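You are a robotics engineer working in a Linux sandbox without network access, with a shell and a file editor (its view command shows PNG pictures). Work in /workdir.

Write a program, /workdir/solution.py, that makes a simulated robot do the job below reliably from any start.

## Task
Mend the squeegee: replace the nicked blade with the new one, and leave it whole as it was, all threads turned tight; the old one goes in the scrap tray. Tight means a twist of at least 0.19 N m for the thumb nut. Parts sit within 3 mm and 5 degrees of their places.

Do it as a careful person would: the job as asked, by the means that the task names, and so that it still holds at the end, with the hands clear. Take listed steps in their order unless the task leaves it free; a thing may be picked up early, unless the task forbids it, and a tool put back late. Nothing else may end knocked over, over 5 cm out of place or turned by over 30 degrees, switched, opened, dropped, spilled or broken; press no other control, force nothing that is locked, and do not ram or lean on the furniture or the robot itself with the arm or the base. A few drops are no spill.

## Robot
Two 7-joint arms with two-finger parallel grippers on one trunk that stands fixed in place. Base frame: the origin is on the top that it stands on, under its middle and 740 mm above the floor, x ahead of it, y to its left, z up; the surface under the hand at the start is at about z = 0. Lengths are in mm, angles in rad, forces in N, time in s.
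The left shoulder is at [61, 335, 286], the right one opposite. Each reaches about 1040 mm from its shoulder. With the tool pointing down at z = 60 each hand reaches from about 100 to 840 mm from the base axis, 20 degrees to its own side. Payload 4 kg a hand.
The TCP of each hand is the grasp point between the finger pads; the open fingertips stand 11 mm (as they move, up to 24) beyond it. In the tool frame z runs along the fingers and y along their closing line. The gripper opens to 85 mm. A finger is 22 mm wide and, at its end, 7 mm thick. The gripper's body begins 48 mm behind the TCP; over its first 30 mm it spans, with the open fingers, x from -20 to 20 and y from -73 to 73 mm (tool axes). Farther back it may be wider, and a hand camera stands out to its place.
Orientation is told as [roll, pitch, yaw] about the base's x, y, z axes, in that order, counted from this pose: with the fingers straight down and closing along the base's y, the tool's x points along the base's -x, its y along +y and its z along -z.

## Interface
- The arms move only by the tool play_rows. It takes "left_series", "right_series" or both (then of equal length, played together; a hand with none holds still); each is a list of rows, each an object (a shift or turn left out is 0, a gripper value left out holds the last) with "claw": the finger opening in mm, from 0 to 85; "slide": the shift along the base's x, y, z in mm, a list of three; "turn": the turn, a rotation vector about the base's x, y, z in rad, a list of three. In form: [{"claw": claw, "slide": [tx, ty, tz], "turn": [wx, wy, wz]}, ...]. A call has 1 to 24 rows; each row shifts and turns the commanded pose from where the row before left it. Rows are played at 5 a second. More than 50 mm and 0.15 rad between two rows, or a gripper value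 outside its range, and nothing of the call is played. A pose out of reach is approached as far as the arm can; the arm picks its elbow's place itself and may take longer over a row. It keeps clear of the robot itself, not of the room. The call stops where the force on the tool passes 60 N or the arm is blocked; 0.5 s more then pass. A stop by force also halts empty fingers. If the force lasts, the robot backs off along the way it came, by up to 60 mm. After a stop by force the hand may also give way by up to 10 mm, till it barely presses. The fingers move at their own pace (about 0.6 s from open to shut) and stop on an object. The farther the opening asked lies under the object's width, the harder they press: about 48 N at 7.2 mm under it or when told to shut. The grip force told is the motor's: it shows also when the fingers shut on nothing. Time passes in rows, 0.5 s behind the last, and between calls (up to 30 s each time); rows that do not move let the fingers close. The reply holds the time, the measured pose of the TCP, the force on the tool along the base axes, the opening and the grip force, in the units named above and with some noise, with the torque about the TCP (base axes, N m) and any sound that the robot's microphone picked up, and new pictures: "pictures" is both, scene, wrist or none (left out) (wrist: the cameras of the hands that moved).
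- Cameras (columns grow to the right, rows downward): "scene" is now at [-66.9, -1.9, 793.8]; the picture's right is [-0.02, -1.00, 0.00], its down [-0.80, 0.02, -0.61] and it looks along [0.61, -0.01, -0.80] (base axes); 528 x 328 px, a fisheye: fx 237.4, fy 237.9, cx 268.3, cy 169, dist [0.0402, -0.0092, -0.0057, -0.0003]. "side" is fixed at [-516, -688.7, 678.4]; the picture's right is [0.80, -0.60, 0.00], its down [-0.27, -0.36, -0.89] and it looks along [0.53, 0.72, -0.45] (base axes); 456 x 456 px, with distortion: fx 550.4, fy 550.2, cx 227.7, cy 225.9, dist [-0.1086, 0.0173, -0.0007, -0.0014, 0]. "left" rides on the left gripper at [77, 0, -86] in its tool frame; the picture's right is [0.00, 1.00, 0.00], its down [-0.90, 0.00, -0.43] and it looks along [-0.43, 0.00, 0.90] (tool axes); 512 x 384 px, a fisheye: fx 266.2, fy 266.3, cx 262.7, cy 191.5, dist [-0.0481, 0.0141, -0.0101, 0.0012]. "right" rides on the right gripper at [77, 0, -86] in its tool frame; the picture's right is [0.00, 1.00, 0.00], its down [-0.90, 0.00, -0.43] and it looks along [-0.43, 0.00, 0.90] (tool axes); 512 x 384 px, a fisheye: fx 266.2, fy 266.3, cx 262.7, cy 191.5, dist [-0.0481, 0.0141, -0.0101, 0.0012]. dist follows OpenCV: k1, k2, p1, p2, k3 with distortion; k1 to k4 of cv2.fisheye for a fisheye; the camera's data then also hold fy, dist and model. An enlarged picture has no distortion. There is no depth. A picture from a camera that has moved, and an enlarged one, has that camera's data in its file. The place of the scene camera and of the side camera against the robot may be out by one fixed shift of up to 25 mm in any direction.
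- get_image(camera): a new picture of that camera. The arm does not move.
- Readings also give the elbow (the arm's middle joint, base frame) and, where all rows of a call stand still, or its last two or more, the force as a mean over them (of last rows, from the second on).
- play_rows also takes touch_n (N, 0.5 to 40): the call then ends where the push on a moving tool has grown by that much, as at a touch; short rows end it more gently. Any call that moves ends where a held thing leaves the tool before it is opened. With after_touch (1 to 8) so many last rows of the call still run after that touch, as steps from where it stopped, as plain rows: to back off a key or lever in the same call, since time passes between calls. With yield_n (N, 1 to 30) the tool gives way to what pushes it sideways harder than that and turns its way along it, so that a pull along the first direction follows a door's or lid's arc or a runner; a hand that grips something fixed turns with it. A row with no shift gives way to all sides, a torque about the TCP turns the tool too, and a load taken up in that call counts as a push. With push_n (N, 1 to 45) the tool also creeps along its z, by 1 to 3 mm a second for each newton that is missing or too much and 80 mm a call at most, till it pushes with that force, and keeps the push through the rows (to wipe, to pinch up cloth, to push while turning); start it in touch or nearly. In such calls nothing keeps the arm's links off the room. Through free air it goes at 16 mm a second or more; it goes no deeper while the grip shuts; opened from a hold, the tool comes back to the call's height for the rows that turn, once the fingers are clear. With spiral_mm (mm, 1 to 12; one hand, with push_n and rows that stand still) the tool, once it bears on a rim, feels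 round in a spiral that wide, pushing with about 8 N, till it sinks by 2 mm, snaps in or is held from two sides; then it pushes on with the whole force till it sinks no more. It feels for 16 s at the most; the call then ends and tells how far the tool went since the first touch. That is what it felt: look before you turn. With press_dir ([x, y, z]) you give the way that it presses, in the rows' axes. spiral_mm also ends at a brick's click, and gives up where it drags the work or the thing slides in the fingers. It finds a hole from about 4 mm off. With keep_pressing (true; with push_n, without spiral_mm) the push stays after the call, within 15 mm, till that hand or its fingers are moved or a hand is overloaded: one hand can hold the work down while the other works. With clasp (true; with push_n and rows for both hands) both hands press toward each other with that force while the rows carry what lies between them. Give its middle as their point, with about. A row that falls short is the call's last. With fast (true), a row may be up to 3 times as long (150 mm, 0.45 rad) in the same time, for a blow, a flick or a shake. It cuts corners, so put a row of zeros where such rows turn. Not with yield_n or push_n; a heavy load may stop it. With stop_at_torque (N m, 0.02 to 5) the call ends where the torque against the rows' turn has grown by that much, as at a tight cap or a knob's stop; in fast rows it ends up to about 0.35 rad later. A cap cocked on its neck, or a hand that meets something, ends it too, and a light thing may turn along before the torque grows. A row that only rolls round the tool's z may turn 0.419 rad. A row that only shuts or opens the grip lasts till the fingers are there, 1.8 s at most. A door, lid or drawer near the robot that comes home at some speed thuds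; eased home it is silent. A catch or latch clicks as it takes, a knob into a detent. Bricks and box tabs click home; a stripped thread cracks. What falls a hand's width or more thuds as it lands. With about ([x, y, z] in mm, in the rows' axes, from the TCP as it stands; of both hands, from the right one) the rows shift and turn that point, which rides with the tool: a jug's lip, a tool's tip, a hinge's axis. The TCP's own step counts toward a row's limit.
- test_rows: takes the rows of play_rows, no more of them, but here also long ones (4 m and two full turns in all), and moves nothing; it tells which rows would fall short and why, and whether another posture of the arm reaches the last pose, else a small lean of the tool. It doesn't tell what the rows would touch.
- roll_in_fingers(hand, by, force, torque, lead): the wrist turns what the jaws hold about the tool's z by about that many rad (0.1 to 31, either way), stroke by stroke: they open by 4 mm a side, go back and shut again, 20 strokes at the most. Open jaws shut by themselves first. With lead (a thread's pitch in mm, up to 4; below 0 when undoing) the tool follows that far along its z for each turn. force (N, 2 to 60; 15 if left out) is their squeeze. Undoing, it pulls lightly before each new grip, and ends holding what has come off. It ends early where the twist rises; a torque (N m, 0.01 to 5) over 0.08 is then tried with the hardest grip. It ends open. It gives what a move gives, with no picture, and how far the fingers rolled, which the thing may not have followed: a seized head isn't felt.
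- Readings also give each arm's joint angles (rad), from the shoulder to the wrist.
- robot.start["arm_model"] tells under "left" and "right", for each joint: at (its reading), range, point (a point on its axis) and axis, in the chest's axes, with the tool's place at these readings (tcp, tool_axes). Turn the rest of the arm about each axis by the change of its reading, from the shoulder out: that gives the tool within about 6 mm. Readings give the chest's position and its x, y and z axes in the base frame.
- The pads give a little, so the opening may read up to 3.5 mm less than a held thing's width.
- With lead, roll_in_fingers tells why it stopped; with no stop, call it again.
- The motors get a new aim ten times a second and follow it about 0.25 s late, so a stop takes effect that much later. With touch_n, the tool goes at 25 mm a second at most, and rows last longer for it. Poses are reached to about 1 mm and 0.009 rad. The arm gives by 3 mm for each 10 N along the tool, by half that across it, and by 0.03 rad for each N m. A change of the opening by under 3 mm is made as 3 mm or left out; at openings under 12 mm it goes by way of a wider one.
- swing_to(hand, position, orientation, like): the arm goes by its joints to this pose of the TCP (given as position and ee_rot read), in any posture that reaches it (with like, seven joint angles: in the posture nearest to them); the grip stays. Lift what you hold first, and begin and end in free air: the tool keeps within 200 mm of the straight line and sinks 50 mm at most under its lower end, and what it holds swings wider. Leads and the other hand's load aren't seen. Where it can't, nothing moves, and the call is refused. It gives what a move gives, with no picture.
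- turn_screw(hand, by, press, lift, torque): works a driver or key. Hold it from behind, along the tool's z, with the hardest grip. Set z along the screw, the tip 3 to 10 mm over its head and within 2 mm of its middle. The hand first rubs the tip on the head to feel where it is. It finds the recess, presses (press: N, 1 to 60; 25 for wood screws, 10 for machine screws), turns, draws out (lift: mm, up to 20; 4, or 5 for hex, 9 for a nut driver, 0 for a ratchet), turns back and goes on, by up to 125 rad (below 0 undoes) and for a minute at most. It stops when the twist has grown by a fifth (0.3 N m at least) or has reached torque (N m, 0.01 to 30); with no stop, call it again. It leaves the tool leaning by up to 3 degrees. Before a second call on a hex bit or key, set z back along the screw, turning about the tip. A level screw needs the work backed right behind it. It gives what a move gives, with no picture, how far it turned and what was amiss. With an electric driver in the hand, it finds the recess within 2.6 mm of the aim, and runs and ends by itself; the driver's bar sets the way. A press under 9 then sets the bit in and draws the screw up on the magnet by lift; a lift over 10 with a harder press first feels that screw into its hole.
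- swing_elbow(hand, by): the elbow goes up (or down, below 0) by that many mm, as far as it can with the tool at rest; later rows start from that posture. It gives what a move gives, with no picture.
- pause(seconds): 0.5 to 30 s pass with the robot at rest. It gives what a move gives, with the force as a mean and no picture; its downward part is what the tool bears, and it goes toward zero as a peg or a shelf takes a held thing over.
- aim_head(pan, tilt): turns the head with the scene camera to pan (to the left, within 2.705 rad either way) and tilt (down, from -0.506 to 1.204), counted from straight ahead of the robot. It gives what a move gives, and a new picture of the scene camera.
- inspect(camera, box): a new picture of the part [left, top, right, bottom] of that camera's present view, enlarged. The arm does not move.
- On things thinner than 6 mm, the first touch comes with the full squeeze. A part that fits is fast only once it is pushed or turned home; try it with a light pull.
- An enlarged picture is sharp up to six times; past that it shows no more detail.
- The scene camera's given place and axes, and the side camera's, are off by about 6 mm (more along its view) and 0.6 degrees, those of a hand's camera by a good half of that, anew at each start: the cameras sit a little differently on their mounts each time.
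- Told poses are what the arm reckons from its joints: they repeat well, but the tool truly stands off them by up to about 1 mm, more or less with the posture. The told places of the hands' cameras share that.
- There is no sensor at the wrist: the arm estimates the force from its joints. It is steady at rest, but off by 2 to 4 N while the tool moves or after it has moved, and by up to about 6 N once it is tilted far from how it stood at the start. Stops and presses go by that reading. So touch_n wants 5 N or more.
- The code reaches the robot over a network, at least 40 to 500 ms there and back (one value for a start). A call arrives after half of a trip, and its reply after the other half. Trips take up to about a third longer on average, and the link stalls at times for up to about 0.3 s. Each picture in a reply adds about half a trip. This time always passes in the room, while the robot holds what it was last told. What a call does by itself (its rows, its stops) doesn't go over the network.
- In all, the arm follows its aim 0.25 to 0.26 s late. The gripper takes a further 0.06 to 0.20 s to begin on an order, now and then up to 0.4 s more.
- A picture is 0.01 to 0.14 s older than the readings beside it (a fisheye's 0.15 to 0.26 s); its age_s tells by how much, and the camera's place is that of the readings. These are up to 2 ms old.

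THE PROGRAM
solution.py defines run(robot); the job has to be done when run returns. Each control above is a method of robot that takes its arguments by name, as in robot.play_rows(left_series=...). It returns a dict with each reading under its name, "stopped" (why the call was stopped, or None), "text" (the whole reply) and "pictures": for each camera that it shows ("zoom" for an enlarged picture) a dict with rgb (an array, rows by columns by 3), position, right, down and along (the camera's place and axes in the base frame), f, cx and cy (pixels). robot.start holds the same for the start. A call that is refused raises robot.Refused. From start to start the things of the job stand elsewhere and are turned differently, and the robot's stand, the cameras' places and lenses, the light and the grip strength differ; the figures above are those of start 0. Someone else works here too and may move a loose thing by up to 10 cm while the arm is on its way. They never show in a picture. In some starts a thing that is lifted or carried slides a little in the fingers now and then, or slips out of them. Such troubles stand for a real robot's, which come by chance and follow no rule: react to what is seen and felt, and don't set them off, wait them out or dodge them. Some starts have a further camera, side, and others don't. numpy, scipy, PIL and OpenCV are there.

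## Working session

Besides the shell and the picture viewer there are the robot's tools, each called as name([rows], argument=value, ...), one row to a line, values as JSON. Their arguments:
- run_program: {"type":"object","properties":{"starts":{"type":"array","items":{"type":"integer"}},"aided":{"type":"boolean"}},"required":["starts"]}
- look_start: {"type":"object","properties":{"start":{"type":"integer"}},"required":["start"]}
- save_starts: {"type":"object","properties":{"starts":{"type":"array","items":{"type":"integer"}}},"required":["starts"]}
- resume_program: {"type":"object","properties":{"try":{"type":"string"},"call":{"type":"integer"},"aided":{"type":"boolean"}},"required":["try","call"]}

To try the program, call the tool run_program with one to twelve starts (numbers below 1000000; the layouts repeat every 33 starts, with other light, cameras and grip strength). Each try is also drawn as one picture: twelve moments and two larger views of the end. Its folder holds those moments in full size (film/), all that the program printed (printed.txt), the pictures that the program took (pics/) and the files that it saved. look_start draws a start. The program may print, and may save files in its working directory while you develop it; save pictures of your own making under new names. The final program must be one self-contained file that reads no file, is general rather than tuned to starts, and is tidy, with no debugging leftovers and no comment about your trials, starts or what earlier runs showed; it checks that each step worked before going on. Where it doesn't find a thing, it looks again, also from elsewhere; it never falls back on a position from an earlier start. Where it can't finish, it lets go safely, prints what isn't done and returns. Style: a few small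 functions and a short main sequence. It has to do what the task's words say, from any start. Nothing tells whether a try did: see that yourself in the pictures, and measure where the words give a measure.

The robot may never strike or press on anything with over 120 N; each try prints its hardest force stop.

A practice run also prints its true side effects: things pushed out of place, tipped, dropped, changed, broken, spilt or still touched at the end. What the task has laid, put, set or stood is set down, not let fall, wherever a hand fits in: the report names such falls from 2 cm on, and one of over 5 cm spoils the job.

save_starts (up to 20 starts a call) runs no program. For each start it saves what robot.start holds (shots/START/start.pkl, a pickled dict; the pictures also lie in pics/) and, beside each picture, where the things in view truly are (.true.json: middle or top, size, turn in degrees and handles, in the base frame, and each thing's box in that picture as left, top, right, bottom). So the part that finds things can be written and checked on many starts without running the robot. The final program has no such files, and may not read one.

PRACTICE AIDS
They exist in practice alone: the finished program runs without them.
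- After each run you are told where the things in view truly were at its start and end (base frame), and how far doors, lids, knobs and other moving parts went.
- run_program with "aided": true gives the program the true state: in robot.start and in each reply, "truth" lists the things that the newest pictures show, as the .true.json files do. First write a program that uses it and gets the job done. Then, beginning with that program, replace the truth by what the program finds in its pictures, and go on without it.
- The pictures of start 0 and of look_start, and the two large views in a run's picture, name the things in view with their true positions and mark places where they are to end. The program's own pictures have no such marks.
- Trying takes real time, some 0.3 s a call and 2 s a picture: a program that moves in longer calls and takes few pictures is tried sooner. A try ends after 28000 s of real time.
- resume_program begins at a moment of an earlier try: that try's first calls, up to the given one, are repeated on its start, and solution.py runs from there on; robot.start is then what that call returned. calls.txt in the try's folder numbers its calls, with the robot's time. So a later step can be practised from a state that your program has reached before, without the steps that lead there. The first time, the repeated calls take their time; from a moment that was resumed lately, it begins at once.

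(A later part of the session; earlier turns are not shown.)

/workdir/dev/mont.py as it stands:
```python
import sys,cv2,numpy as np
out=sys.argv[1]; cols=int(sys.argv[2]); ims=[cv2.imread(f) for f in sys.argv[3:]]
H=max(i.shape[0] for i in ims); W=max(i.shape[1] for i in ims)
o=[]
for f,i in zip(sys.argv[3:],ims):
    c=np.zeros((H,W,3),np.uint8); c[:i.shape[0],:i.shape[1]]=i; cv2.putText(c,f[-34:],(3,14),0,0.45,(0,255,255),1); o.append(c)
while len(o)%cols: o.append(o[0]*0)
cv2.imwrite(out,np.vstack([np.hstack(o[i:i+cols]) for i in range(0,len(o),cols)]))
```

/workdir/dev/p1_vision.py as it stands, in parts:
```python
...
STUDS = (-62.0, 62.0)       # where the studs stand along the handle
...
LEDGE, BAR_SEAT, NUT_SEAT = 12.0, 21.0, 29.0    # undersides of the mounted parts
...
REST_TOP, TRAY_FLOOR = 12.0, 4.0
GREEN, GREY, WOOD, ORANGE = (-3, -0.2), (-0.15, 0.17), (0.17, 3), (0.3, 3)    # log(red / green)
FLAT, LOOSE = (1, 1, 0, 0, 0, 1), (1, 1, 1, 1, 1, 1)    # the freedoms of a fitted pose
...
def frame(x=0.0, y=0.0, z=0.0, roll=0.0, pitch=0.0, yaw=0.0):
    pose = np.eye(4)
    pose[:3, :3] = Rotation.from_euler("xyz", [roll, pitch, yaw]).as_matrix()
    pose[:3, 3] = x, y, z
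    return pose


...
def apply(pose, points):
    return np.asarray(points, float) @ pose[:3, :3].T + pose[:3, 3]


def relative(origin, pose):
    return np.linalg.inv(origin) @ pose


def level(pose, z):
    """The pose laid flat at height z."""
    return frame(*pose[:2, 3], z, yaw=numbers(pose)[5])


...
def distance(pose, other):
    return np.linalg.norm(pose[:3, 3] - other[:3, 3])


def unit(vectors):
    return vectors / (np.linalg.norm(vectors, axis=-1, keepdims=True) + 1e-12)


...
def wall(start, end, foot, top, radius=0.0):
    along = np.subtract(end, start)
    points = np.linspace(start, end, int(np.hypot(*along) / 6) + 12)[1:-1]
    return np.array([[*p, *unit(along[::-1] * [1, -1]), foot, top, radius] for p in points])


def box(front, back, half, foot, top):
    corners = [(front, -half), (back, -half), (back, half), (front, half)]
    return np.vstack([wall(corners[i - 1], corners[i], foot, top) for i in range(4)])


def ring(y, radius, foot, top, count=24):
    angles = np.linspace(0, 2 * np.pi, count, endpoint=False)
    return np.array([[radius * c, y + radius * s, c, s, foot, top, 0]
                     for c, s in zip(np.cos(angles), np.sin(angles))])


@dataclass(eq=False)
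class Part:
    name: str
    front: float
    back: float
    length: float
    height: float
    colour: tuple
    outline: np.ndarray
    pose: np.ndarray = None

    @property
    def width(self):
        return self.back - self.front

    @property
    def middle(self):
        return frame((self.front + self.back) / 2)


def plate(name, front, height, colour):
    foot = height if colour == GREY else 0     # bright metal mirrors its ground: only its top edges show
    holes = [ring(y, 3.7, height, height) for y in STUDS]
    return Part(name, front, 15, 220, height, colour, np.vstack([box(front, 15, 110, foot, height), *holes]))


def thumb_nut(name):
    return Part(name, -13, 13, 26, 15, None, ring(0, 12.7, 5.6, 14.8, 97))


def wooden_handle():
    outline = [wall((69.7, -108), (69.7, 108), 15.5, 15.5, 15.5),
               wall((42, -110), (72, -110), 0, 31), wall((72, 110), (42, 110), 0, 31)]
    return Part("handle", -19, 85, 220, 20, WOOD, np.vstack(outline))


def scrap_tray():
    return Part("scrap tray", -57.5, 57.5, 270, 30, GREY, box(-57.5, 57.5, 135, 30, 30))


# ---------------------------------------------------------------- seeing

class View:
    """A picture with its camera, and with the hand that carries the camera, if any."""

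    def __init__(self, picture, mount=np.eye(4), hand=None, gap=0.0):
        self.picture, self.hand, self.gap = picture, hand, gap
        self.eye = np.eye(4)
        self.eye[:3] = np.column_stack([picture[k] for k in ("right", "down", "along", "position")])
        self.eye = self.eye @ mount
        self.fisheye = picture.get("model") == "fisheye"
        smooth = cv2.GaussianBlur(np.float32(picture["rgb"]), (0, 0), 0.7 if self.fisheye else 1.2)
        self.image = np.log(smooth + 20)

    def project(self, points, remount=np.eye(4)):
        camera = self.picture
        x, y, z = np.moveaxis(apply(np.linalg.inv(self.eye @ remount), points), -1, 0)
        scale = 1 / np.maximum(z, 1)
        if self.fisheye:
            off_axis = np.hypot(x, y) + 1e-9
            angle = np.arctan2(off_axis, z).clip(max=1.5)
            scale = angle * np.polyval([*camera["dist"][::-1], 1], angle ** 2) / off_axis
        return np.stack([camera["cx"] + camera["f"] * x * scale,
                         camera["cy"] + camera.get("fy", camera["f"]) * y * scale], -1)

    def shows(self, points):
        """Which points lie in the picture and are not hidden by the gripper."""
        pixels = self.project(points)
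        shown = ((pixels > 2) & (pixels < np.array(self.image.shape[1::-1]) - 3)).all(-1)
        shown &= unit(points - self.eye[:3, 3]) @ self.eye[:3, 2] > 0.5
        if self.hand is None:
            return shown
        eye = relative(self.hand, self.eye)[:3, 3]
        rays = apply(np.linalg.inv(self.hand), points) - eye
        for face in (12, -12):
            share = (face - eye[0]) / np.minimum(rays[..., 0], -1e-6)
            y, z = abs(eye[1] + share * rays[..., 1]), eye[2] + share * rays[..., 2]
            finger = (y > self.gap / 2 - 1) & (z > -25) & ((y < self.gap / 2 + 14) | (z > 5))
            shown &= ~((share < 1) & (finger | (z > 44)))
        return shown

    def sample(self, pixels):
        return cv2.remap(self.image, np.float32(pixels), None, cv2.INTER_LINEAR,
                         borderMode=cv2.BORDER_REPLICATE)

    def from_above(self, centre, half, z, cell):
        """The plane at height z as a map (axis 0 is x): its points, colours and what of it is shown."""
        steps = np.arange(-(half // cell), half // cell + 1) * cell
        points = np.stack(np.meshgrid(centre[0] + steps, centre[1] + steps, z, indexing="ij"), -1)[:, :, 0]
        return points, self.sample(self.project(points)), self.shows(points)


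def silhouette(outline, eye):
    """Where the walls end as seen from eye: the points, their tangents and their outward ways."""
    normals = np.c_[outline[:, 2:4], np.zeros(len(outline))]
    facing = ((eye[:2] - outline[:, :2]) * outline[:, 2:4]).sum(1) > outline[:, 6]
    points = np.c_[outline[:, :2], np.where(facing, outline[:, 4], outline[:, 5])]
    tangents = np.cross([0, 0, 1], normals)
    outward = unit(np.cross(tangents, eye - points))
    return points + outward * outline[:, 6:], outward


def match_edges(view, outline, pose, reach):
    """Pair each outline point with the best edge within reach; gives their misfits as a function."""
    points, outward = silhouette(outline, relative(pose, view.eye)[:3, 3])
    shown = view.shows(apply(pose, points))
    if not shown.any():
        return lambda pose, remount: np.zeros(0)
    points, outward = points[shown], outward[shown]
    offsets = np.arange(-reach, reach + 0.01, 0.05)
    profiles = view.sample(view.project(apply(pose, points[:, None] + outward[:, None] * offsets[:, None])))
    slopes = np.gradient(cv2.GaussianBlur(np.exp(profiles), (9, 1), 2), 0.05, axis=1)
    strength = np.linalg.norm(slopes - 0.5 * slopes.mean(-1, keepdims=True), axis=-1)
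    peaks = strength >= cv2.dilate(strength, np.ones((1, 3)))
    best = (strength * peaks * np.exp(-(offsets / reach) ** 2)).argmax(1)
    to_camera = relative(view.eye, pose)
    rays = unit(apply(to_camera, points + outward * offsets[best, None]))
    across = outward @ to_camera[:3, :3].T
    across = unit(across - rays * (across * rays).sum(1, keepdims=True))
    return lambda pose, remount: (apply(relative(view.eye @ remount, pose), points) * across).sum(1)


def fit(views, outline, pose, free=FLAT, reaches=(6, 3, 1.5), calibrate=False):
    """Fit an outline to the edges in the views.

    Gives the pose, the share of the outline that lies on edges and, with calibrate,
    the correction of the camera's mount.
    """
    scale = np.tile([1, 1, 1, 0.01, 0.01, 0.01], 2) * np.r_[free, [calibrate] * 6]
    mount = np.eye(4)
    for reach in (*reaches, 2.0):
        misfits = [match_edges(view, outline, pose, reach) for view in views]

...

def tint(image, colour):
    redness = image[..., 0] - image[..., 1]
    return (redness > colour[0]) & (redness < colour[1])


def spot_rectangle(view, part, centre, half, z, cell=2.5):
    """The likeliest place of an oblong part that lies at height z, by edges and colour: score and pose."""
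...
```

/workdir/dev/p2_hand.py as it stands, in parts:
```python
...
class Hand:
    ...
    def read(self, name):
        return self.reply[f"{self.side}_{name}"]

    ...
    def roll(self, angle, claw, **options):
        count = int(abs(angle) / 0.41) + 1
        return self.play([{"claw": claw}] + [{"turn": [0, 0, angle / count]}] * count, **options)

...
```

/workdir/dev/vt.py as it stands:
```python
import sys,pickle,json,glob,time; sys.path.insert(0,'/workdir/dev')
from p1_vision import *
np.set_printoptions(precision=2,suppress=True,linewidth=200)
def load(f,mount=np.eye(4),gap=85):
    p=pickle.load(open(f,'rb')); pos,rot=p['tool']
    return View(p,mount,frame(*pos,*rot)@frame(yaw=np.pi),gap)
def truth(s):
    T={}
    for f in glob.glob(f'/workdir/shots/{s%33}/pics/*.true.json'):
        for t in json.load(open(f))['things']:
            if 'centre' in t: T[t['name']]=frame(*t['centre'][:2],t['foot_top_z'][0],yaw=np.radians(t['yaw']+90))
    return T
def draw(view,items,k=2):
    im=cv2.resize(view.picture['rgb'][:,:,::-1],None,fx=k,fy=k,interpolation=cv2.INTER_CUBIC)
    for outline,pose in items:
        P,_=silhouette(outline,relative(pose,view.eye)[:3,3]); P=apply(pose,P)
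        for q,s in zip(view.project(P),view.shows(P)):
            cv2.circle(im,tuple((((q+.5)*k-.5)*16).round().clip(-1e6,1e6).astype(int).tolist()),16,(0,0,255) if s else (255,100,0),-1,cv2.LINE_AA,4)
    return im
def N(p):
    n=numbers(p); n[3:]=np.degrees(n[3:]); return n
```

run_program(starts=[33,38,47,57,64,53,42,59], aided=true)

```text
start 33: the program ran to its end; ended at 106 s after 59 calls; force stops 0; side effects: none; picture: runs/013_start33/film.png
truly, at the start (base frame, mm): squeegee handle middle [223.0, 203.0, 18.0], turned -64.0 degrees; new blade middle [242.0, 537.0, 17.0], turned -124.0 degrees; clamp bar middle [194.0, 189.0, 25.0], turned -64.0 degrees; thumb nut middle [167.0, 245.0, 36.0], turned -64.0 degrees; thumb nut middle [220.0, 133.0, 36.0], turned -64.0 degrees; nicked blade middle [182.0, 183.0, 16.0], turned -64.0 degrees; scrap top [171.0, -88.0, 4.0], turned -77.0 degrees; leaflet middle [495.0, 228.0, 133.0], turned -83.0 degrees; blade rest middle [242.0, 537.0, 6.0], turned -124.0 degrees; scrap tray middle [171.0, -88.0, 15.0], turned -77.0 degrees
truly, at the end (base frame, mm): squeegee handle middle [223.0, 203.0, 18.0], turned -64.0 degrees; new blade middle [242.0, 537.0, 17.0], turned -124.0 degrees; clamp bar middle [194.0, 189.0, 25.0], turned -64.0 degrees; thumb nut middle [167.0, 245.0, 36.0], turned -64.0 degrees; thumb nut middle [220.0, 133.0, 36.0], turned -64.0 degrees; nicked blade middle [182.0, 183.0, 16.0], turned -64.0 degrees; scrap top [171.0, -88.0, 4.0], turned -77.0 degrees; blade rest middle [242.0, 537.0, 6.0], turned -124.0 degrees; headland piece middle [232.0, -675.0, 12.0], turned -73.0 degrees; cloud piece middle [344.0, -683.0, 12.0], turned -78.0 degrees; sky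 piece middle [330.0, -804.0, 12.0], turned -99.0 degrees; hull piece middle [220.0, -812.0, 12.0], turned -104.0 degrees
105.4

start 38: the program ran to its end; ended at 100 s after 59 calls; force stops 0; side effects: none; picture: runs/013_start38/film.png
truly, at the start (base frame, mm): squeegee handle middle [300.0, 162.0, 18.0], turned -140.0 degrees; new blade middle [168.0, 480.0, 17.0], turned -71.0 degrees; clamp bar middle [278.0, 187.0, 25.0], turned -140.0 degrees; thumb nut middle [326.0, 227.0, 36.0], turned -140.0 degrees; thumb nut middle [231.0, 147.0, 36.0], turned -140.0 degrees; nicked blade middle [270.0, 197.0, 16.0], turned -140.0 degrees; scrap top [147.0, -124.0, 4.0], turned -94.0 degrees; leaflet middle [578.0, 287.0, 133.0], turned -87.0 degrees; scrap tray middle [147.0, -124.0, 15.0], turned -94.0 degrees; blade rest middle [168.0, 480.0, 6.0], turned -71.0 degrees
truly, at the end (base frame, mm): squeegee handle middle [300.0, 162.0, 18.0], turned -140.0 degrees; new blade middle [168.0, 480.0, 17.0], turned -71.0 degrees; clamp bar middle [278.0, 187.0, 25.0], turned -140.0 degrees; thumb nut middle [326.0, 227.0, 36.0], turned -140.0 degrees; thumb nut middle [231.0, 147.0, 36.0], turned -140.0 degrees; nicked blade middle [270.0, 197.0, 16.0], turned -140.0 degrees; scrap top [147.0, -124.0, 4.0], turned -94.0 degrees; headland piece middle [232.0, -675.0, 12.0], turned -73.0 degrees; cloud piece middle [344.0, -683.0, 12.0], turned -78.0 degrees; blade rest middle [168.0, 480.0, 6.0], turned -71.0 degrees; sky piece middle [330.0, -804.0, 12.0], turned -99.0 degrees; hull piece middle [220.0, -812.0, 12.0], turned -104.0 degrees
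99.6

start 47: the program ran to its end; ended at 117 s after 59 calls; force stops 0; side effects: none; picture: runs/013_start47/film.png
truly, at the start (base frame, mm): squeegee handle middle [239.0, 215.0, 18.0], turned -99.0 degrees; new blade middle [198.0, 501.0, 17.0], turned -117.0 degrees; clamp bar middle [206.0, 220.0, 25.0], turned -99.0 degrees; thumb nut middle [216.0, 281.0, 36.0], turned -99.0 degrees; thumb nut middle [197.0, 158.0, 36.0], turned -99.0 degrees; nicked blade middle [193.0, 222.0, 16.0], turned -99.0 degrees; scrap top [185.0, -90.0, 4.0], turned -81.0 degrees; leaflet middle [477.0, 146.0, 133.0], turned -76.0 degrees; scrap tray middle [185.0, -90.0, 15.0], turned -81.0 degrees; blade rest middle [198.0, 501.0, 6.0], turned -117.0 degrees; screen ink pot middle [620.0, -288.0, 65.0], turned -102.0 degrees
truly, at the end (base frame, mm): squeegee handle middle [239.0, 215.0, 18.0], turned -99.0 degrees; new blade middle [198.0, 501.0, 17.0], turned -117.0 degrees; clamp bar middle [206.0, 220.0, 25.0], turned -99.0 degrees; thumb nut middle [216.0, 281.0, 36.0], turned -99.0 degrees; thumb nut middle [197.0, 158.0, 36.0], turned -99.0 degrees; nicked blade middle [193.0, 222.0, 16.0], turned -99.0 degrees; scrap top [185.0, -90.0, 4.0], turned -81.0 degrees; headland piece middle [232.0, -675.0, 12.0], turned -73.0 degrees; cloud piece middle [344.0, -683.0, 12.0], turned -78.0 degrees; blade rest middle [198.0, 501.0, 6.0], turned -117.0 degrees; sky piece middle [330.0, -804.0, 12.0], turned -99.0 degrees; hull piece middle [220.0, -812.0, 12.0], turned -104.0 degrees
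116.6

start 57: the program ran to its end; ended at 104 s after 59 calls; force stops 0; side effects: none; picture: runs/013_start57/film.png
truly, at the start (base frame, mm): squeegee handle middle [350.0, -186.0, 18.0], turned -52.0 degrees; new blade middle [120.0, -32.0, 17.0], turned -106.0 degrees; clamp bar middle [324.0, -206.0, 25.0], turned -52.0 degrees; thumb nut middle [286.0, -157.0, 36.0], turned -52.0 degrees; thumb nut middle [362.0, -255.0, 36.0], turned -52.0 degrees; nicked blade middle [314.0, -214.0, 16.0], turned -52.0 degrees; scrap top [295.0, -543.0, 4.0], turned -94.0 degrees; leaflet middle [593.0, -170.0, 133.0], turned -88.0 degrees; screen ink pot middle [620.0, -688.0, 65.0], turned -102.0 degrees; scrap tray middle [295.0, -543.0, 15.0], turned -94.0 degrees; relief ink tin middle [620.0, -912.0, 35.0], turned -84.0 degrees; blade rest middle [120.0, -32.0, 6.0], turned -106.0 degrees
truly, at the end (base frame, mm): squeegee handle middle [350.0, -186.0, 18.0], turned -52.0 degrees; new blade middle [120.0, -32.0, 17.0], turned -106.0 degrees; clamp bar middle [324.0, -206.0, 25.0], turned -52.0 degrees; thumb nut middle [286.0, -157.0, 36.0], turned -52.0 degrees; thumb nut middle [362.0, -255.0, 36.0], turned -52.0 degrees; nicked blade middle [314.0, -214.0, 16.0], turned -52.0 degrees; scrap top [295.0, -543.0, 4.0], turned -94.0 degrees; scrap tray middle [295.0, -543.0, 15.0], turned -94.0 degrees
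104.0

start 64: the program ran to its end; ended at 111 s after 59 calls; force stops 0; side effects: none; picture: runs/013_start64/film.png
truly, at the start (base frame, mm): squeegee handle middle [156.0, 56.0, 18.0], turned -103.0 degrees; new blade middle [281.0, 394.0, 17.0], turned -66.0 degrees; clamp bar middle [124.0, 64.0, 25.0], turned -103.0 degrees; thumb nut middle [138.0, 124.0, 36.0], turned -103.0 degrees; thumb nut middle [110.0, 3.0, 36.0], turned -103.0 degrees; nicked blade middle [111.0, 67.0, 16.0], turned -103.0 degrees; scrap top [273.0, -232.0, 4.0], turned -102.0 degrees; leaflet middle [521.0, -16.0, 133.0], turned -93.0 degrees; blade rest middle [281.0, 394.0, 6.0], turned -66.0 degrees; scrap tray middle [273.0, -232.0, 15.0], turned -102.0 degrees
truly, at the end (base frame, mm): squeegee handle middle [156.0, 56.0, 18.0], turned -103.0 degrees; new blade middle [281.0, 394.0, 17.0], turned -66.0 degrees; clamp bar middle [124.0, 64.0, 25.0], turned -103.0 degrees; thumb nut middle [138.0, 124.0, 36.0], turned -103.0 degrees; thumb nut middle [110.0, 3.0, 36.0], turned -103.0 degrees; nicked blade middle [111.0, 67.0, 16.0], turned -103.0 degrees; scrap top [273.0, -232.0, 4.0], turned -102.0 degrees; blade rest middle [281.0, 394.0, 6.0], turned -66.0 degrees; cloud piece middle [294.0, -833.0, 12.0], turned -78.0 degrees; headland piece middle [182.0, -825.0, 12.0], turned -73.0 degrees; screen ink pot middle [570.0, -438.0, 65.0], turned -102.0 degrees; relief ink tin middle [570.0, -662.0, 35.0], turned -84.0 degrees
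110.4

start 53: the program ran to its end; ended at 85 s after 45 calls; force stops 0; side effects: none; picture: runs/013_start53/film.png
truly, at the start (base frame, mm): squeegee handle middle [219.0, -26.0, 18.0], turned -92.0 degrees; new blade middle [164.0, 259.0, 17.0], turned -82.0 degrees; clamp bar middle [186.0, -25.0, 25.0], turned -92.0 degrees; thumb nut middle [189.0, 37.0, 36.0], turned -92.0 degrees; thumb nut middle [184.0, -87.0, 36.0], turned -92.0 degrees; nicked blade middle [173.0, -25.0, 16.0], turned -92.0 degrees; scrap top [324.0, -377.0, 4.0], turned -101.0 degrees; leaflet middle [480.0, 21.0, 133.0], turned -85.0 degrees; scrap tray middle [324.0, -377.0, 15.0], turned -101.0 degrees; screen ink pot middle [620.0, -538.0, 65.0], turned -102.0 degrees; blade rest middle [164.0, 259.0, 6.0], turned -82.0 degrees
truly, at the end (base frame, mm): squeegee handle middle [219.0, -26.0, 18.0], turned -92.0 degrees; new blade middle [164.0, 259.0, 17.0], turned -82.0 degrees; clamp bar middle [186.0, -25.0, 25.0], turned -92.0 degrees; thumb nut middle [189.0, 37.0, 36.0], turned -92.0 degrees; thumb nut middle [184.0, -87.0, 36.0], turned -92.0 degrees; nicked blade middle [173.0, -25.0, 16.0], turned -92.0 degrees; scrap top [324.0, -377.0, 4.0], turned -101.0 degrees; scrap tray middle [324.0, -377.0, 15.0], turned -101.0 degrees; screen ink pot middle [620.0, -538.0, 65.0], turned -102.0 degrees
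the right hand did not get there: out of reach time: 77.5
left_position: [270.6, 580.5, 339.3]
left_ee_rot: [-0.009, 0.003, -2.241]
left_force: [-0.4, -0.5, -0.6]
left_wrist_torque: [0.1, -0.05, -0.12]
left_finger_gap: 85.1
left_grasp_force: 0.1
left_joint angles: [0.944, -0.349, 1.443, 1.742, 0.358, 1.456, -0.452]
left_elbow: [-12.1, 448.1, 683.1]
right_position: [155.3, 248.9, 184.8]
right_ee_rot: [-0.001, -0.005, -2.293]
right_force: [1.2, -0.2, 1.3]
right_wrist_torque: [-0.26, 0.22, -0.08]
right_finger_gap: 85.1
right_grasp_force: 0.0
right_joint angles: [-1.381, -0.899, -2.218, 1.11, -0.686, 1.429, -0.105]
right_elbow: [-18.0, -7.1, 544.1]
right hand out of reach, approached as far as the arm can: row 5 (row 5: the arm would meet the other arm; short by 16.0 mm and 0.122 rad)
right joints allow a turn about the tool's z of: [0.0, 0.0]
chest position: [0.1, -0.0, 285.7]
chest axes: [[1.0, 0.0, 0.0], [0.0, 1.0, 0.0], [0.0, 0.0, 1.
84.5

start 42: the program ran to its end; ended at 92 s after 58 calls; force stops 0; side effects: none; picture: runs/013_start42/film.png
truly, at the start (base frame, mm): squeegee handle middle [412.0, 136.0, 18.0], turned -97.0 degrees; new blade middle [180.0, 216.0, 17.0], turned -79.0 degrees; clamp bar middle [379.0, 140.0, 25.0], turned -97.0 degrees; thumb nut middle [387.0, 202.0, 36.0], turned -97.0 degrees; thumb nut middle [372.0, 78.0, 36.0], turned -97.0 degrees; nicked blade middle [366.0, 142.0, 16.0], turned -97.0 degrees; scrap top [201.0, -132.0, 4.0], turned 156.0 degrees; leaflet middle [605.0, 43.0, 133.0], turned -89.0 degrees; scrap tray middle [201.0, -132.0, 15.0], turned 156.0 degrees
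truly, at the end (base frame, mm): squeegee handle middle [412.0, 136.0, 18.0], turned -97.0 degrees; new blade middle [180.0, 216.0, 17.0], turned -79.0 degrees; clamp bar middle [379.0, 140.0, 25.0], turned -97.0 degrees; thumb nut middle [387.0, 202.0, 36.0], turned -97.0 degrees; thumb nut middle [372.0, 78.0, 36.0], turned -97.0 degrees; nicked blade middle [366.0, 142.0, 16.0], turned -97.0 degrees; scrap top [201.0, -132.0, 4.0], turned 156.0 degrees; cloud piece middle [344.0, -883.0, 12.0], turned -78.0 degrees; headland piece middle [232.0, -875.0, 12.0], turned -73.0 degrees
92.3

start 59: the program ran to its end; ended at 108 s after 60 calls; force stops 0; side effects: none; picture: runs/013_start59/film.png
truly, at the start (base frame, mm): squeegee handle middle [308.0, 31.0, 18.0], turned -14.0 degrees; new blade middle [340.0, 309.0, 17.0], turned -77.0 degrees; clamp bar middle [300.0, -1.0, 25.0], turned -14.0 degrees; thumb nut middle [240.0, 14.0, 36.0], turned -14.0 degrees; thumb nut middle [360.0, -16.0, 36.0], turned -14.0 degrees; nicked blade middle [297.0, -14.0, 16.0], turned -14.0 degrees; scrap top [249.0, -315.0, 4.0], turned -117.0 degrees; leaflet middle [540.0, 9.0, 133.0], turned -90.0 degrees; blade rest middle [340.0, 309.0, 6.0], turned -77.0 degrees; screen ink pot middle [620.0, -488.0, 65.0], turned -102.0 degrees; scrap tray middle [249.0, -315.0, 15.0], turned -117.0 degrees
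truly, at the end (base frame, mm): squeegee handle middle [308.0, 31.0, 18.0], turned -14.0 degrees; new blade middle [340.0, 309.0, 17.0], turned -77.0 degrees; clamp bar middle [300.0, -1.0, 25.0], turned -14.0 degrees; thumb nut middle [240.0, 14.0, 36.0], turned -14.0 degrees; thumb nut middle [360.0, -16.0, 36.0], turned -14.0 degrees; nicked blade middle [297.0, -14.0, 16.0], turned -14.0 degrees; scrap top [249.0, -315.0, 4.0], turned -117.0 degrees; scrap tray middle [249.0, -315.0, 15.0], turned -117.0 degrees; blade rest middle [340.0, 309.0, 6.0], turned -77.0 degrees; cloud piece middle [344.0, -883.0, 12.0], turned -78.0 degrees; headland piece middle [232.0, -875.0, 12.0], turned -73.0 degrees
107.8
```

```bash
cd /workdir && python3 dev/mont.py v/a.png 3 runs/013_*/head.png; cat runs/013_start47/calls.txt | cut -c1-150 | head -40
```

```text
1 0.9 s play_rows
2 4.9 s play_rows
3 6.2 s play_rows
4 11.8 s play_rows
5 13.6 s play_rows
6 15.3 s aim_head
7 18.9 s play_rows
8 20.3 s pause
9 20.6 s get_image
10 24.8 s play_rows
11 26.1 s pause
12 26.4 s get_image
13 29.7 s play_rows
14 31.0 s pause
15 31.4 s get_image
16 34.8 s play_rows
17 36.0 s pause
18 36.4 s get_image
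19 39.4 s play_rows
20 40.7 s pause
21 41.0 s get_image
22 43.9 s play_rows
23 45.3 s pause
24 45.6 s get_image
25 47.9 s play_rows
26 49.2 s pause
27 49.6 s get_image
28 53.0 s play_rows
29 54.3 s pause
30 54.7 s get_image
31 60.2 s play_rows
32 61.6 s pause
33 61.9 s get_image
34 64.2 s play_rows
35 65.5 s pause
36 65.8 s get_image
37 69.2 s play_rows
38 70.6 s pause
39 70.9 s get_image
40 72.4 s play_rows
```

View /workdir/v/a.png

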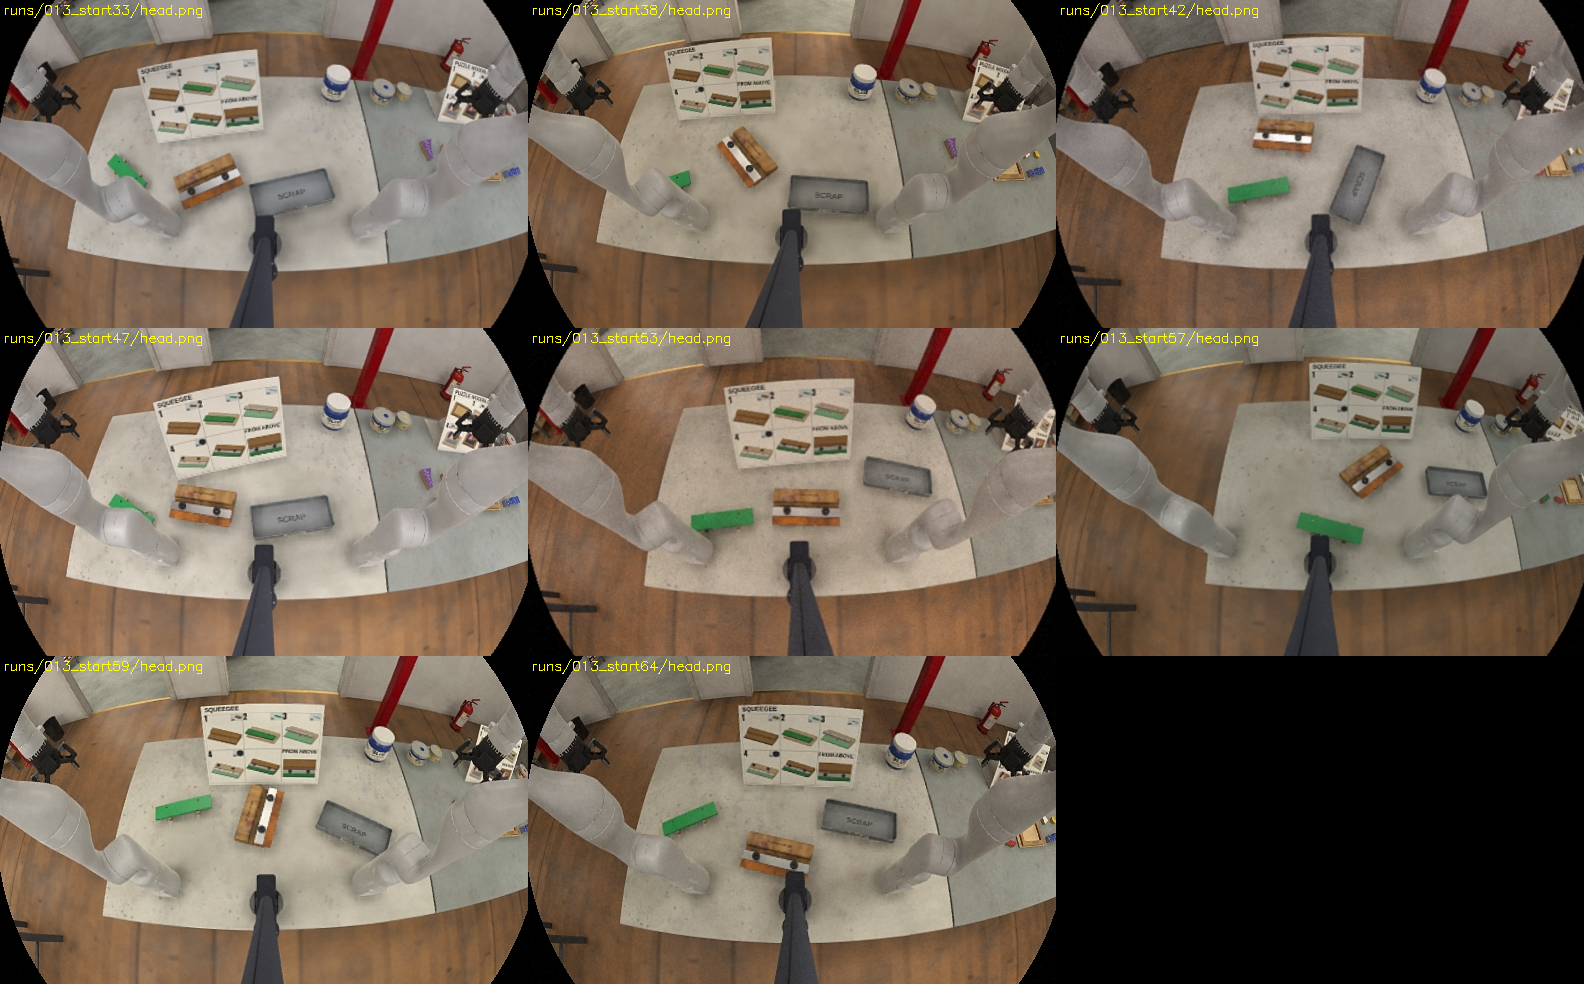

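View /workdir/runs/013_start53/film.png

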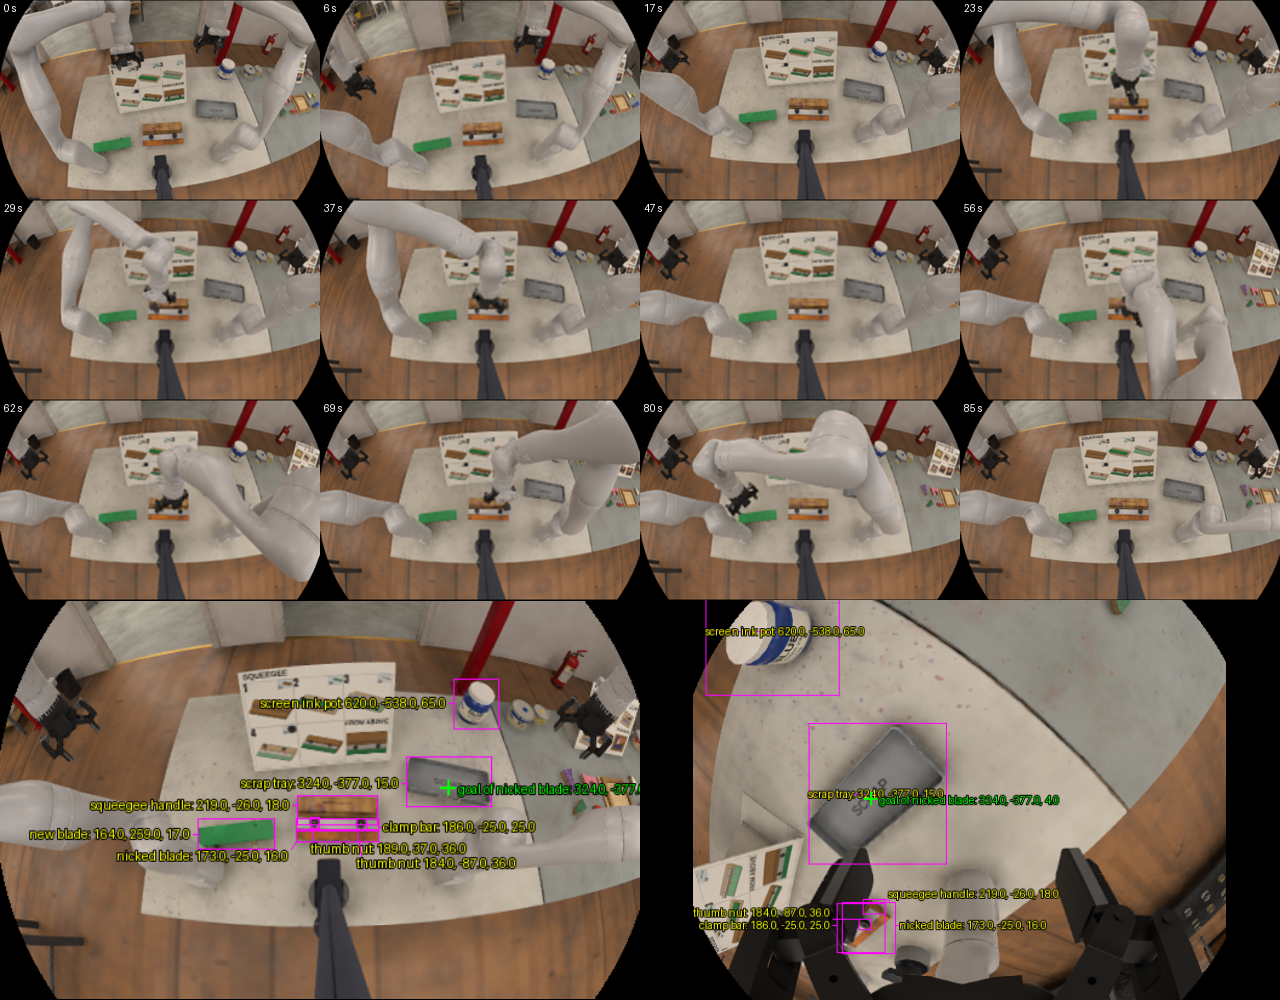

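```bash
cd /workdir && python3 - <<'E'
s=open('/workdir/dev/p1_vision.py').read()
a=s.index('@dataclass'); b=s.index('# ---------------------------------------------------------------- seeing')
s=s[:a]+'''@dataclass(eq=False)
class Part:
    name: str
    front: float
    back: float
    length: float
    height: float
    colour: tuple
    outline: np.ndarray
    pose: np.ndarray = None

    @property
    def width(self):
        return self.back - self.front

    @property
    def middle(self):
        return frame((self.front + self.back) / 2)

    def covers(self, points, margin):
        """Which points, given in the part's frame, lie over or under it."""
        x, y = points[..., 0], points[..., 1]
        return (x > self.front - margin) & (x < self.back + margin) & (abs(y) < self.length / 2 + margin)


def plate(name, front, height, colour):
    foot = height if colour == GREY else 0     # bright metal mirrors its ground: only its top edges show
    holes = [ring(y, 3.7, height, height) for y in STUDS]
    return Part(name, front, 15, 220, height, colour, np.vstack([box(front, 15, 110, foot, height), *holes]))


def thumb_nut(name):
    return Part(name, -13, 13, 26, 15, BLACK, ring(0, 12.7, 5.6, 14.8, 97))


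def wooden_handle():
    outline = [wall((69.7, -108), (69.7, 108), 15.5, 15.5, 15.5), wall((-19, 110), (-19, -110), 0, LEDGE),
               wall((42, -110), (72, -110), 0, 31), wall((72, 110), (42, 110), 0, 31),
               wall((-19, -110), (25, -110), 0, LEDGE), wall((25, 110), (-19, 110), 0, LEDGE)]
    return Part("handle", -19, 85, 220, 15, WOOD, np.vstack(outline))


def scrap_tray():
    return Part("scrap tray", -57.5, 57.5, 270, 30, GREY, box(-57.5, 57.5, 135, 30, 30))


def stacked(outline, seats):
    """The outline with further parts laid on it, each at its seat."""
    for part, seat in seats.items():
        x, y, z = seat[:3, 3]
        outline = np.vstack([outline[~part.covers(outline[:, :2] - (x, y), 1)], part.outline + (x, y, 0, 0, z, z, 0)])
    return outline


'''+s[b:]
s=s.replace('''GREEN, GREY, WOOD, ORANGE = (-3, -0.2), (-0.15, 0.17), (0.17, 3), (0.3, 3)    # log(red / green)''',
'''GREEN, GREY, BLACK, WOOD, ORANGE = (-3, -0.2), (-0.15, 0.17), (-0.2, 0.2), (0.17, 3), (0.3, 3)    # log(red / green)''')
s=s.replace('''hand=None, gap=0.0):
        self.picture, self.hand, self.gap = picture, hand, gap''','''hand=None, gap=0.0):
        self.picture, self.hand, self.gap = picture, hand, gap
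        self.screen = None      # a held part that hides what is under it''')
s=s.replace('''        if self.hand is None:
            return shown
''','''        if self.screen:
            to_part = np.linalg.inv(self.screen.pose)
            eye, spots = apply(to_part, self.eye[:3, 3]), apply(to_part, points)
            for z in (0, self.screen.height):
                shown &= ~self.screen.covers(eye + (spots - eye) * (z - eye[2]) / (spots - eye)[..., 2:], 1.5)
        if self.hand is None:
            return shown
''')
a=s.index('def silhouette'); b=s.index('def tint')
s=s[:a]+'''def silhouette(outline, eye):
    """Where the walls end as seen from eye: the points and the outward way at each."""
    normals = np.c_[outline[:, 2:4], np.zeros(len(outline))]
    facing = ((eye[:2] - outline[:, :2]) * outline[:, 2:4]).sum(1) > outline[:, 6]
    points = np.c_[outline[:, :2], np.where(facing, outline[:, 4], outline[:, 5])]
    outward = unit(np.cross(np.cross([0, 0, 1], normals), eye - points))
    return points + outward * outline[:, 6:], outward


def find_edges(view, outline, pose, reach):
    """Seek a clear edge within reach of each point of the outline that the view shows.

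    Gives the points that have one, the normals of the planes through those edges and the eye
    (in the camera's frame), and how many points are shown.
    """
    points, outward = silhouette(outline, relative(pose, view.eye)[:3, 3])
    shown = view.shows(apply(pose, points))
    offsets = np.arange(-reach, reach + 0.01, 0.05)
    pixels = view.project(apply(pose, points[:, None] + outward[:, None] * offsets[:, None]))
    profiles = cv2.GaussianBlur(np.exp(view.sample(pixels)), (9, 1), 2)
    slopes = np.gradient(profiles, axis=1) / profiles.mean((1, 2), keepdims=True)
    contrast = np.linalg.norm(slopes - 0.5 * slopes.mean(-1, keepdims=True), axis=-1)
    contrast *= view.blur / (np.linalg.norm(np.gradient(pixels, axis=1), axis=-1) + 1e-6)
    peaks = (contrast >= cv2.dilate(contrast, np.ones((1, 3)))) & (contrast > 0.012)
    best = (contrast * peaks * np.exp(-(offsets / reach) ** 2)).argmax(1)
    to_camera = relative(view.eye, pose)
    rays = unit(apply(to_camera, points + outward * offsets[best, None]))
    normals = outward @ to_camera[:3, :3].T
    normals = unit(normals - rays * (normals * rays).sum(1, keepdims=True))
    found = shown & peaks.any(1)
    return points[found], normals[found], shown.sum()


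def misfits(view, edges, pose, remount=np.eye(4)):
    points, normals, _ = edges
    return (apply(relative(view.eye @ remount, pose), points) * normals).sum(1)


def agreement(view, outline, pose):
    """The share of the outline that lies on edges of the picture."""
    edges = find_edges(view, outline, pose, 2)
    tolerance = max(0.5, 0.7 * distance(view.eye, pose) / view.picture["f"])
    return (abs(misfits(view, edges, pose)) < tolerance).sum() / max(edges[2], len(outline) / 4)


def fit(views, outline, pose, free=FLAT, reaches=(6, 3, 1.5), calibrate=False):
    """Fit an outline to the views: its pose and its agreement. With calibrate, correct their mounts too."""
    scale = np.tile([1, 1, 1, 0.01, 0.01, 0.01], 2) * np.r_[free, [calibrate] * 6]

    def residuals(change):
        shift, remount = (frame(*half) for half in (change * scale).reshape(2, 6))
        return np.concatenate([change / 20, *(misfits(*pair, pose @ shift, remount) for pair in pairs)])

    for reach in reaches:
        pairs = [(view, find_edges(view, outline, pose, reach)) for view in views]
        change = least_squares(residuals, np.zeros(12), loss="cauchy", f_scale=reach / 5, xtol=1e-3).x * scale
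        pose = pose @ frame(*change[:6])
        for view in views:
            view.mount = view.mount @ frame(*change[6:])
    return pose, np.mean([agreement(view, outline, pose) for view in views])


'''+s[b:]
s=s.replace('''        self.picture, self.hand, self.gap = picture, hand, gap
''','''        self.picture, self.mount, self.hand, self.gap = picture, mount, hand, gap
''')
a=s.index('        self.eye = np.eye(4)'); b=s.index('    def project')
s=s[:a]+'''        self.fisheye = picture.get("model") == "fisheye"
        self.blur = 0.7 if self.fisheye else 1.5
        self.image = np.log(cv2.GaussianBlur(np.float32(picture["rgb"]), (0, 0), self.blur) + 20)

    @property
    def eye(self):
        told = np.column_stack([self.picture[name] for name in ("right", "down", "along", "position")])
        return np.vstack([told, (0, 0, 0, 1)]) @ self.mount

'''+s[b:]
s+='''

def spot_disc(view, part, centre, half, z, cell=2.5):
    """The likeliest place of a black round part that lies at height z: score and pose."""
    points, image, shown = view.from_above(centre, half, z + 0.7 * part.height, cell)
    light = cv2.GaussianBlur(image.max(-1), (0, 0), 0.8) * shown

    def around(radius):
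        steps = np.round(ring(0, radius / cell, 0, 0, 12)[:, :2]).astype(int)
        return np.sort([np.roll(light, step, (0, 1)) for step in steps], axis=0)

    darker = around(part.width / 2 + 7)[2] - around(part.width / 2 - 4)[-2]
    score = np.tanh(2 * darker) * cv2.erode(np.uint8(shown & tint(image, part.colour)), np.ones((5, 5)))
    score *= 1 - np.linalg.norm(points[..., :2] - centre[:2], axis=-1) / 700
    return score.max(), frame(*points.reshape(-1, 3)[score.argmax(), :2], z)
'''
open('/workdir/dev/p1_vision.py','w').write(s)
v=open('/workdir/dev/vt.py').read()
v=v.replace('''p=pickle.load(open(f,'rb')); pos,rot=p['tool']''','''p=pickle.load(open(f,'rb'))
    if 'tool' not in p: return View(p,p.get('mount',mount) if mount is None or 'mount' in p else mount,p['hand'],p['gap'])
    pos,rot=p['tool']''')
v+='''
handle=wooden_handle(); old=plate('nicked blade',-41,9,ORANGE); new=plate('new blade',-41,9,GREEN); bar=plate('clamp bar',-15,8,GREY); tray=scrap_tray(); nuts=[thumb_nut('a'),thumb_nut('b')]
SEATS={old:frame(z=12),bar:frame(z=21),nuts[0]:frame(0,-62,29),nuts[1]:frame(0,62,29)}
whole=stacked(handle.outline,SEATS)
'''
open('/workdir/dev/vt.py','w').write(v)
E
cat > /tmp/t1.py <<'E'
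import sys; sys.path.insert(0,'/workdir/dev')
from vt import *
def flips(view,part,outline,pose):
    r=[fit([view],outline,pose@part.middle@frame(yaw=a)@np.linalg.inv(part.middle)) for a in(0,np.pi)]
    r.sort(key=lambda t:-t[1]); return r[0][0],(round(r[0][1],2),round(r[1][1],2))
for d in sorted(glob.glob('/workdir/runs/013_*')):
    s=int(d.split('start')[1]); T=truth(s); print('==',s)
    hv=load(d+'/head.pkl')
    for part,z in((bar,21),(new,12),(tray,0)):
        sc,p=spot_rectangle(hv,part,np.array([280,0]),720,z,4); print(' head',part.name,round(sc,2),N(relative(T[part.name],p@part.middle))[[0,1,5]],end=';')
    print()
    M={}
    for side in('left','right'):
        v=load(f'{d}/{side}_sq.pkl'); t=time.time()
        sc,p=spot_rectangle(v,bar,T['clamp bar'][:2,3],250,21); p,q=flips(v,bar,whole,p@frame(z=-21))
        vs=[load(f'{d}/{side}_c{i}.pkl') for i in range(4)]
        p2,q2=fit(vs,whole,p,FLAT,(10,6,3,1.5),True); M[side]=vs[0].mount
        print(' ',side,round(sc,2),*q,'cal',round(q2,2),N(p2)[[0,1,5]],N(vs[0].mount),'%.1fs'%(time.time()-t))
    for n,part,z in(('new',new,12),('scr',tray,0)):
        try: v=load(f'{d}/{n}.pkl')
        except FileNotFoundError: continue
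        best=None
        for side in M:
            v=load(f'{d}/{n}.pkl',M[side]); sc,p=spot_rectangle(v,part,T[part.name][:2,3],250,z); p,q=flips(v,part,part.outline,p)
            p2,q2=fit([load(f'{d}/{n}_c{i}.pkl',M[side]) for i in range(2)],part.outline,p,LOOSE,(10,6,3,1.5))
            if best is None or q2>best[0]: best=(q2,f'  {n} {side} {sc:.2f} {q[0]} {q[1]} fit {q2:.2f} {N(relative(T[part.name],p2@part.middle))}')
        print(best[1])
E
python3 /tmp/t1.py
```

```text
== 33
 head clamp bar 0.72 [ 6.44 16.43  0.  ]; head new blade 0.42 [-12.21  16.06   0.  ]; head scrap tray 0.69 [ 2.79 15.07  1.  ];
  left 0.72 0.84 0.73 cal 0.85 [194.23 188.44  25.67] [ 1.38 -5.29  5.64 -0.07  0.07 -0.37] 0.8s
  right 0.78 0.88 0.75 cal 0.88 [194.11 189.7   25.36] [-0.73 -2.41 -6.53  0.33 -0.2   0.17] 0.8s
  new left 0.81 1.0 0.73 fit 0.99 [-0.02  1.47 -0.08  0.13 -0.77 -0.29]
  scr left 0.72 0.78 0.78 fit 0.76 [-0.03  0.58 -4.39  0.65 -0.1   0.14]
== 38
 head clamp bar 0.77 [-0.11 20.56  0.  ]; head new blade 0.17 [ 512.36 -315.    -43.  ]; head scrap tray 0.7 [12.03 16.98  0.  ];
  left 0.72 0.98 0.77 cal 0.88 [278.85 187.18 -49.96] [-0.27  1.18 -1.03 -0.21 -0.35 -0.26] 0.8s
  right 0.81 0.98 0.8 cal 0.85 [278.7  187.06 -49.91] [ 2.67  1.45 -1.78  0.52  0.31  0.12] 0.8s
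  new left 0.75 1.0 0.73 fit 0.95 [ 0.29 -0.13  0.11 -0.03 -0.16  0.09]
  scr left 0.75 0.81 0.81 fit 0.78 [ 0.34  0.73 -4.25  0.13 -4.11 -0.25]
== 42
 head clamp bar 0.79 [-4.14 18.35  1.  ]; head new blade 0.71 [-3.56 14.89  1.  ]; head scrap tray 0.74 [ -14.49  -16.34 -178.  ];
  left 0.77 0.98 0.79 cal 0.85 [378.93 140.76  -6.98] [-1.93 -5.    1.9   0.04 -0.01 -0.08] 0.8s
  right 0.81 0.9 0.74 cal 0.89 [379.01 140.19  -7.02] [ 4.33 -3.72 -6.68 -0.13  0.32  0.28] 0.8s
  new right 0.76 0.98 0.76 fit 0.98 [-1.   -0.36  0.26 -0.14  0.33 -0.42]
  scr left 0.77 0.7 0.7 fit 0.72 [  -0.58    0.39   -3.46    0.36    3.58 -179.96]
== 47
 head clamp bar 0.75 [-4.39 16.37  1.  ]; head new blade 0.22 [-7.05 21.53  1.  ]; head scrap tray 0.67 [-7.03 12.02  1.  ];
  left 0.79 0.98 0.78 cal 0.87 [207.39 219.12  -8.52] [-1.58  3.29  6.45 -0.21 -0.11 -0.29] 0.8s
  right 0.83 0.99 0.79 cal 0.87 [206.22 219.43  -8.67] [6.   2.9  3.95 0.37 0.12 0.25] 0.8s
  new left 0.78 1.0 0.73 fit 0.94 [-0.36  1.42 -0.44 -0.11 -0.24  0.47]
  scr left 0.71 0.83 0.83 fit 0.76 [ 0.72 -0.26 -4.02  0.53 -0.46 -0.46]
== 53
 head clamp bar 0.67 [ 8.   57.31  2.  ]; head new blade 0.73 [2.83 3.38 0.  ]; head scrap tray 0.64 [15.35 -8.1   1.  ];
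  left 0.75 0.98 0.78 cal 0.87 [186.07 -25.2   -2.11] [ 3.77  0.91 -1.73 -0.   -0.16  0.18] 0.8s
  right 0.82 0.96 0.78 cal 0.85 [186.   -25.27  -2.19] [ 2.49 -1.33  3.72  0.    0.02  0.13] 0.8sTraceback (most recent call last):
  File "/tmp/t1.py", line 25, in <module>
    p2,q2=fit([load(f'{d}/{n}_c{i}.pkl',M[side]) for i in range(2)],part.outline,p,LOOSE,(10,6,3,1.5))
               ~~~~^^^^^^^^^^^^^^^^^^^^^^^^^^^^^
  File "/workdir/dev/vt.py", line 5, in load
    p=pickle.load(open(f,'rb'))
                  ~~~~^^^^^^^^
FileNotFoundError: [Errno 2] No such file or directory: '/workdir/runs/013_start53/new_c0.pkl'
```

```bash
cd /workdir && cat >> dev/vt.py <<'E'
def calib(d,side,T):
    vs=[load(f'{d}/{side}_c{i}.pkl') for i in range(4)]
    p,q=fit(vs,whole,level(T['clamp bar'],0),FLAT,(10,6,3,1.5),True); return vs,p,q
E
cat > /tmp/t2.py <<'E'
import sys; sys.path.insert(0,'/workdir/dev')
from vt import *
d='/workdir/runs/013_start38'; T=truth(38)
vs,p,q=calib(d,'left',T); M=vs[0].mount
ts=[load(f'{d}/scr_c{i}.pkl',M) for i in range(2)]
pt,q=fit(ts,tray.outline,T['scrap tray']); print(N(pt),q)
cv2.imwrite('/workdir/v/a.png',np.vstack([np.hstack([draw(v,[(whole,p)]) for v in vs[:2]]),np.hstack([draw(v,[(tray.outline,pt)]) for v in ts])]))
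E
python3 /tmp/t2.py
```

```text
[ 145.3  -121.67    0.      0.      0.     -4.4 ] 0.5671673217293656
```

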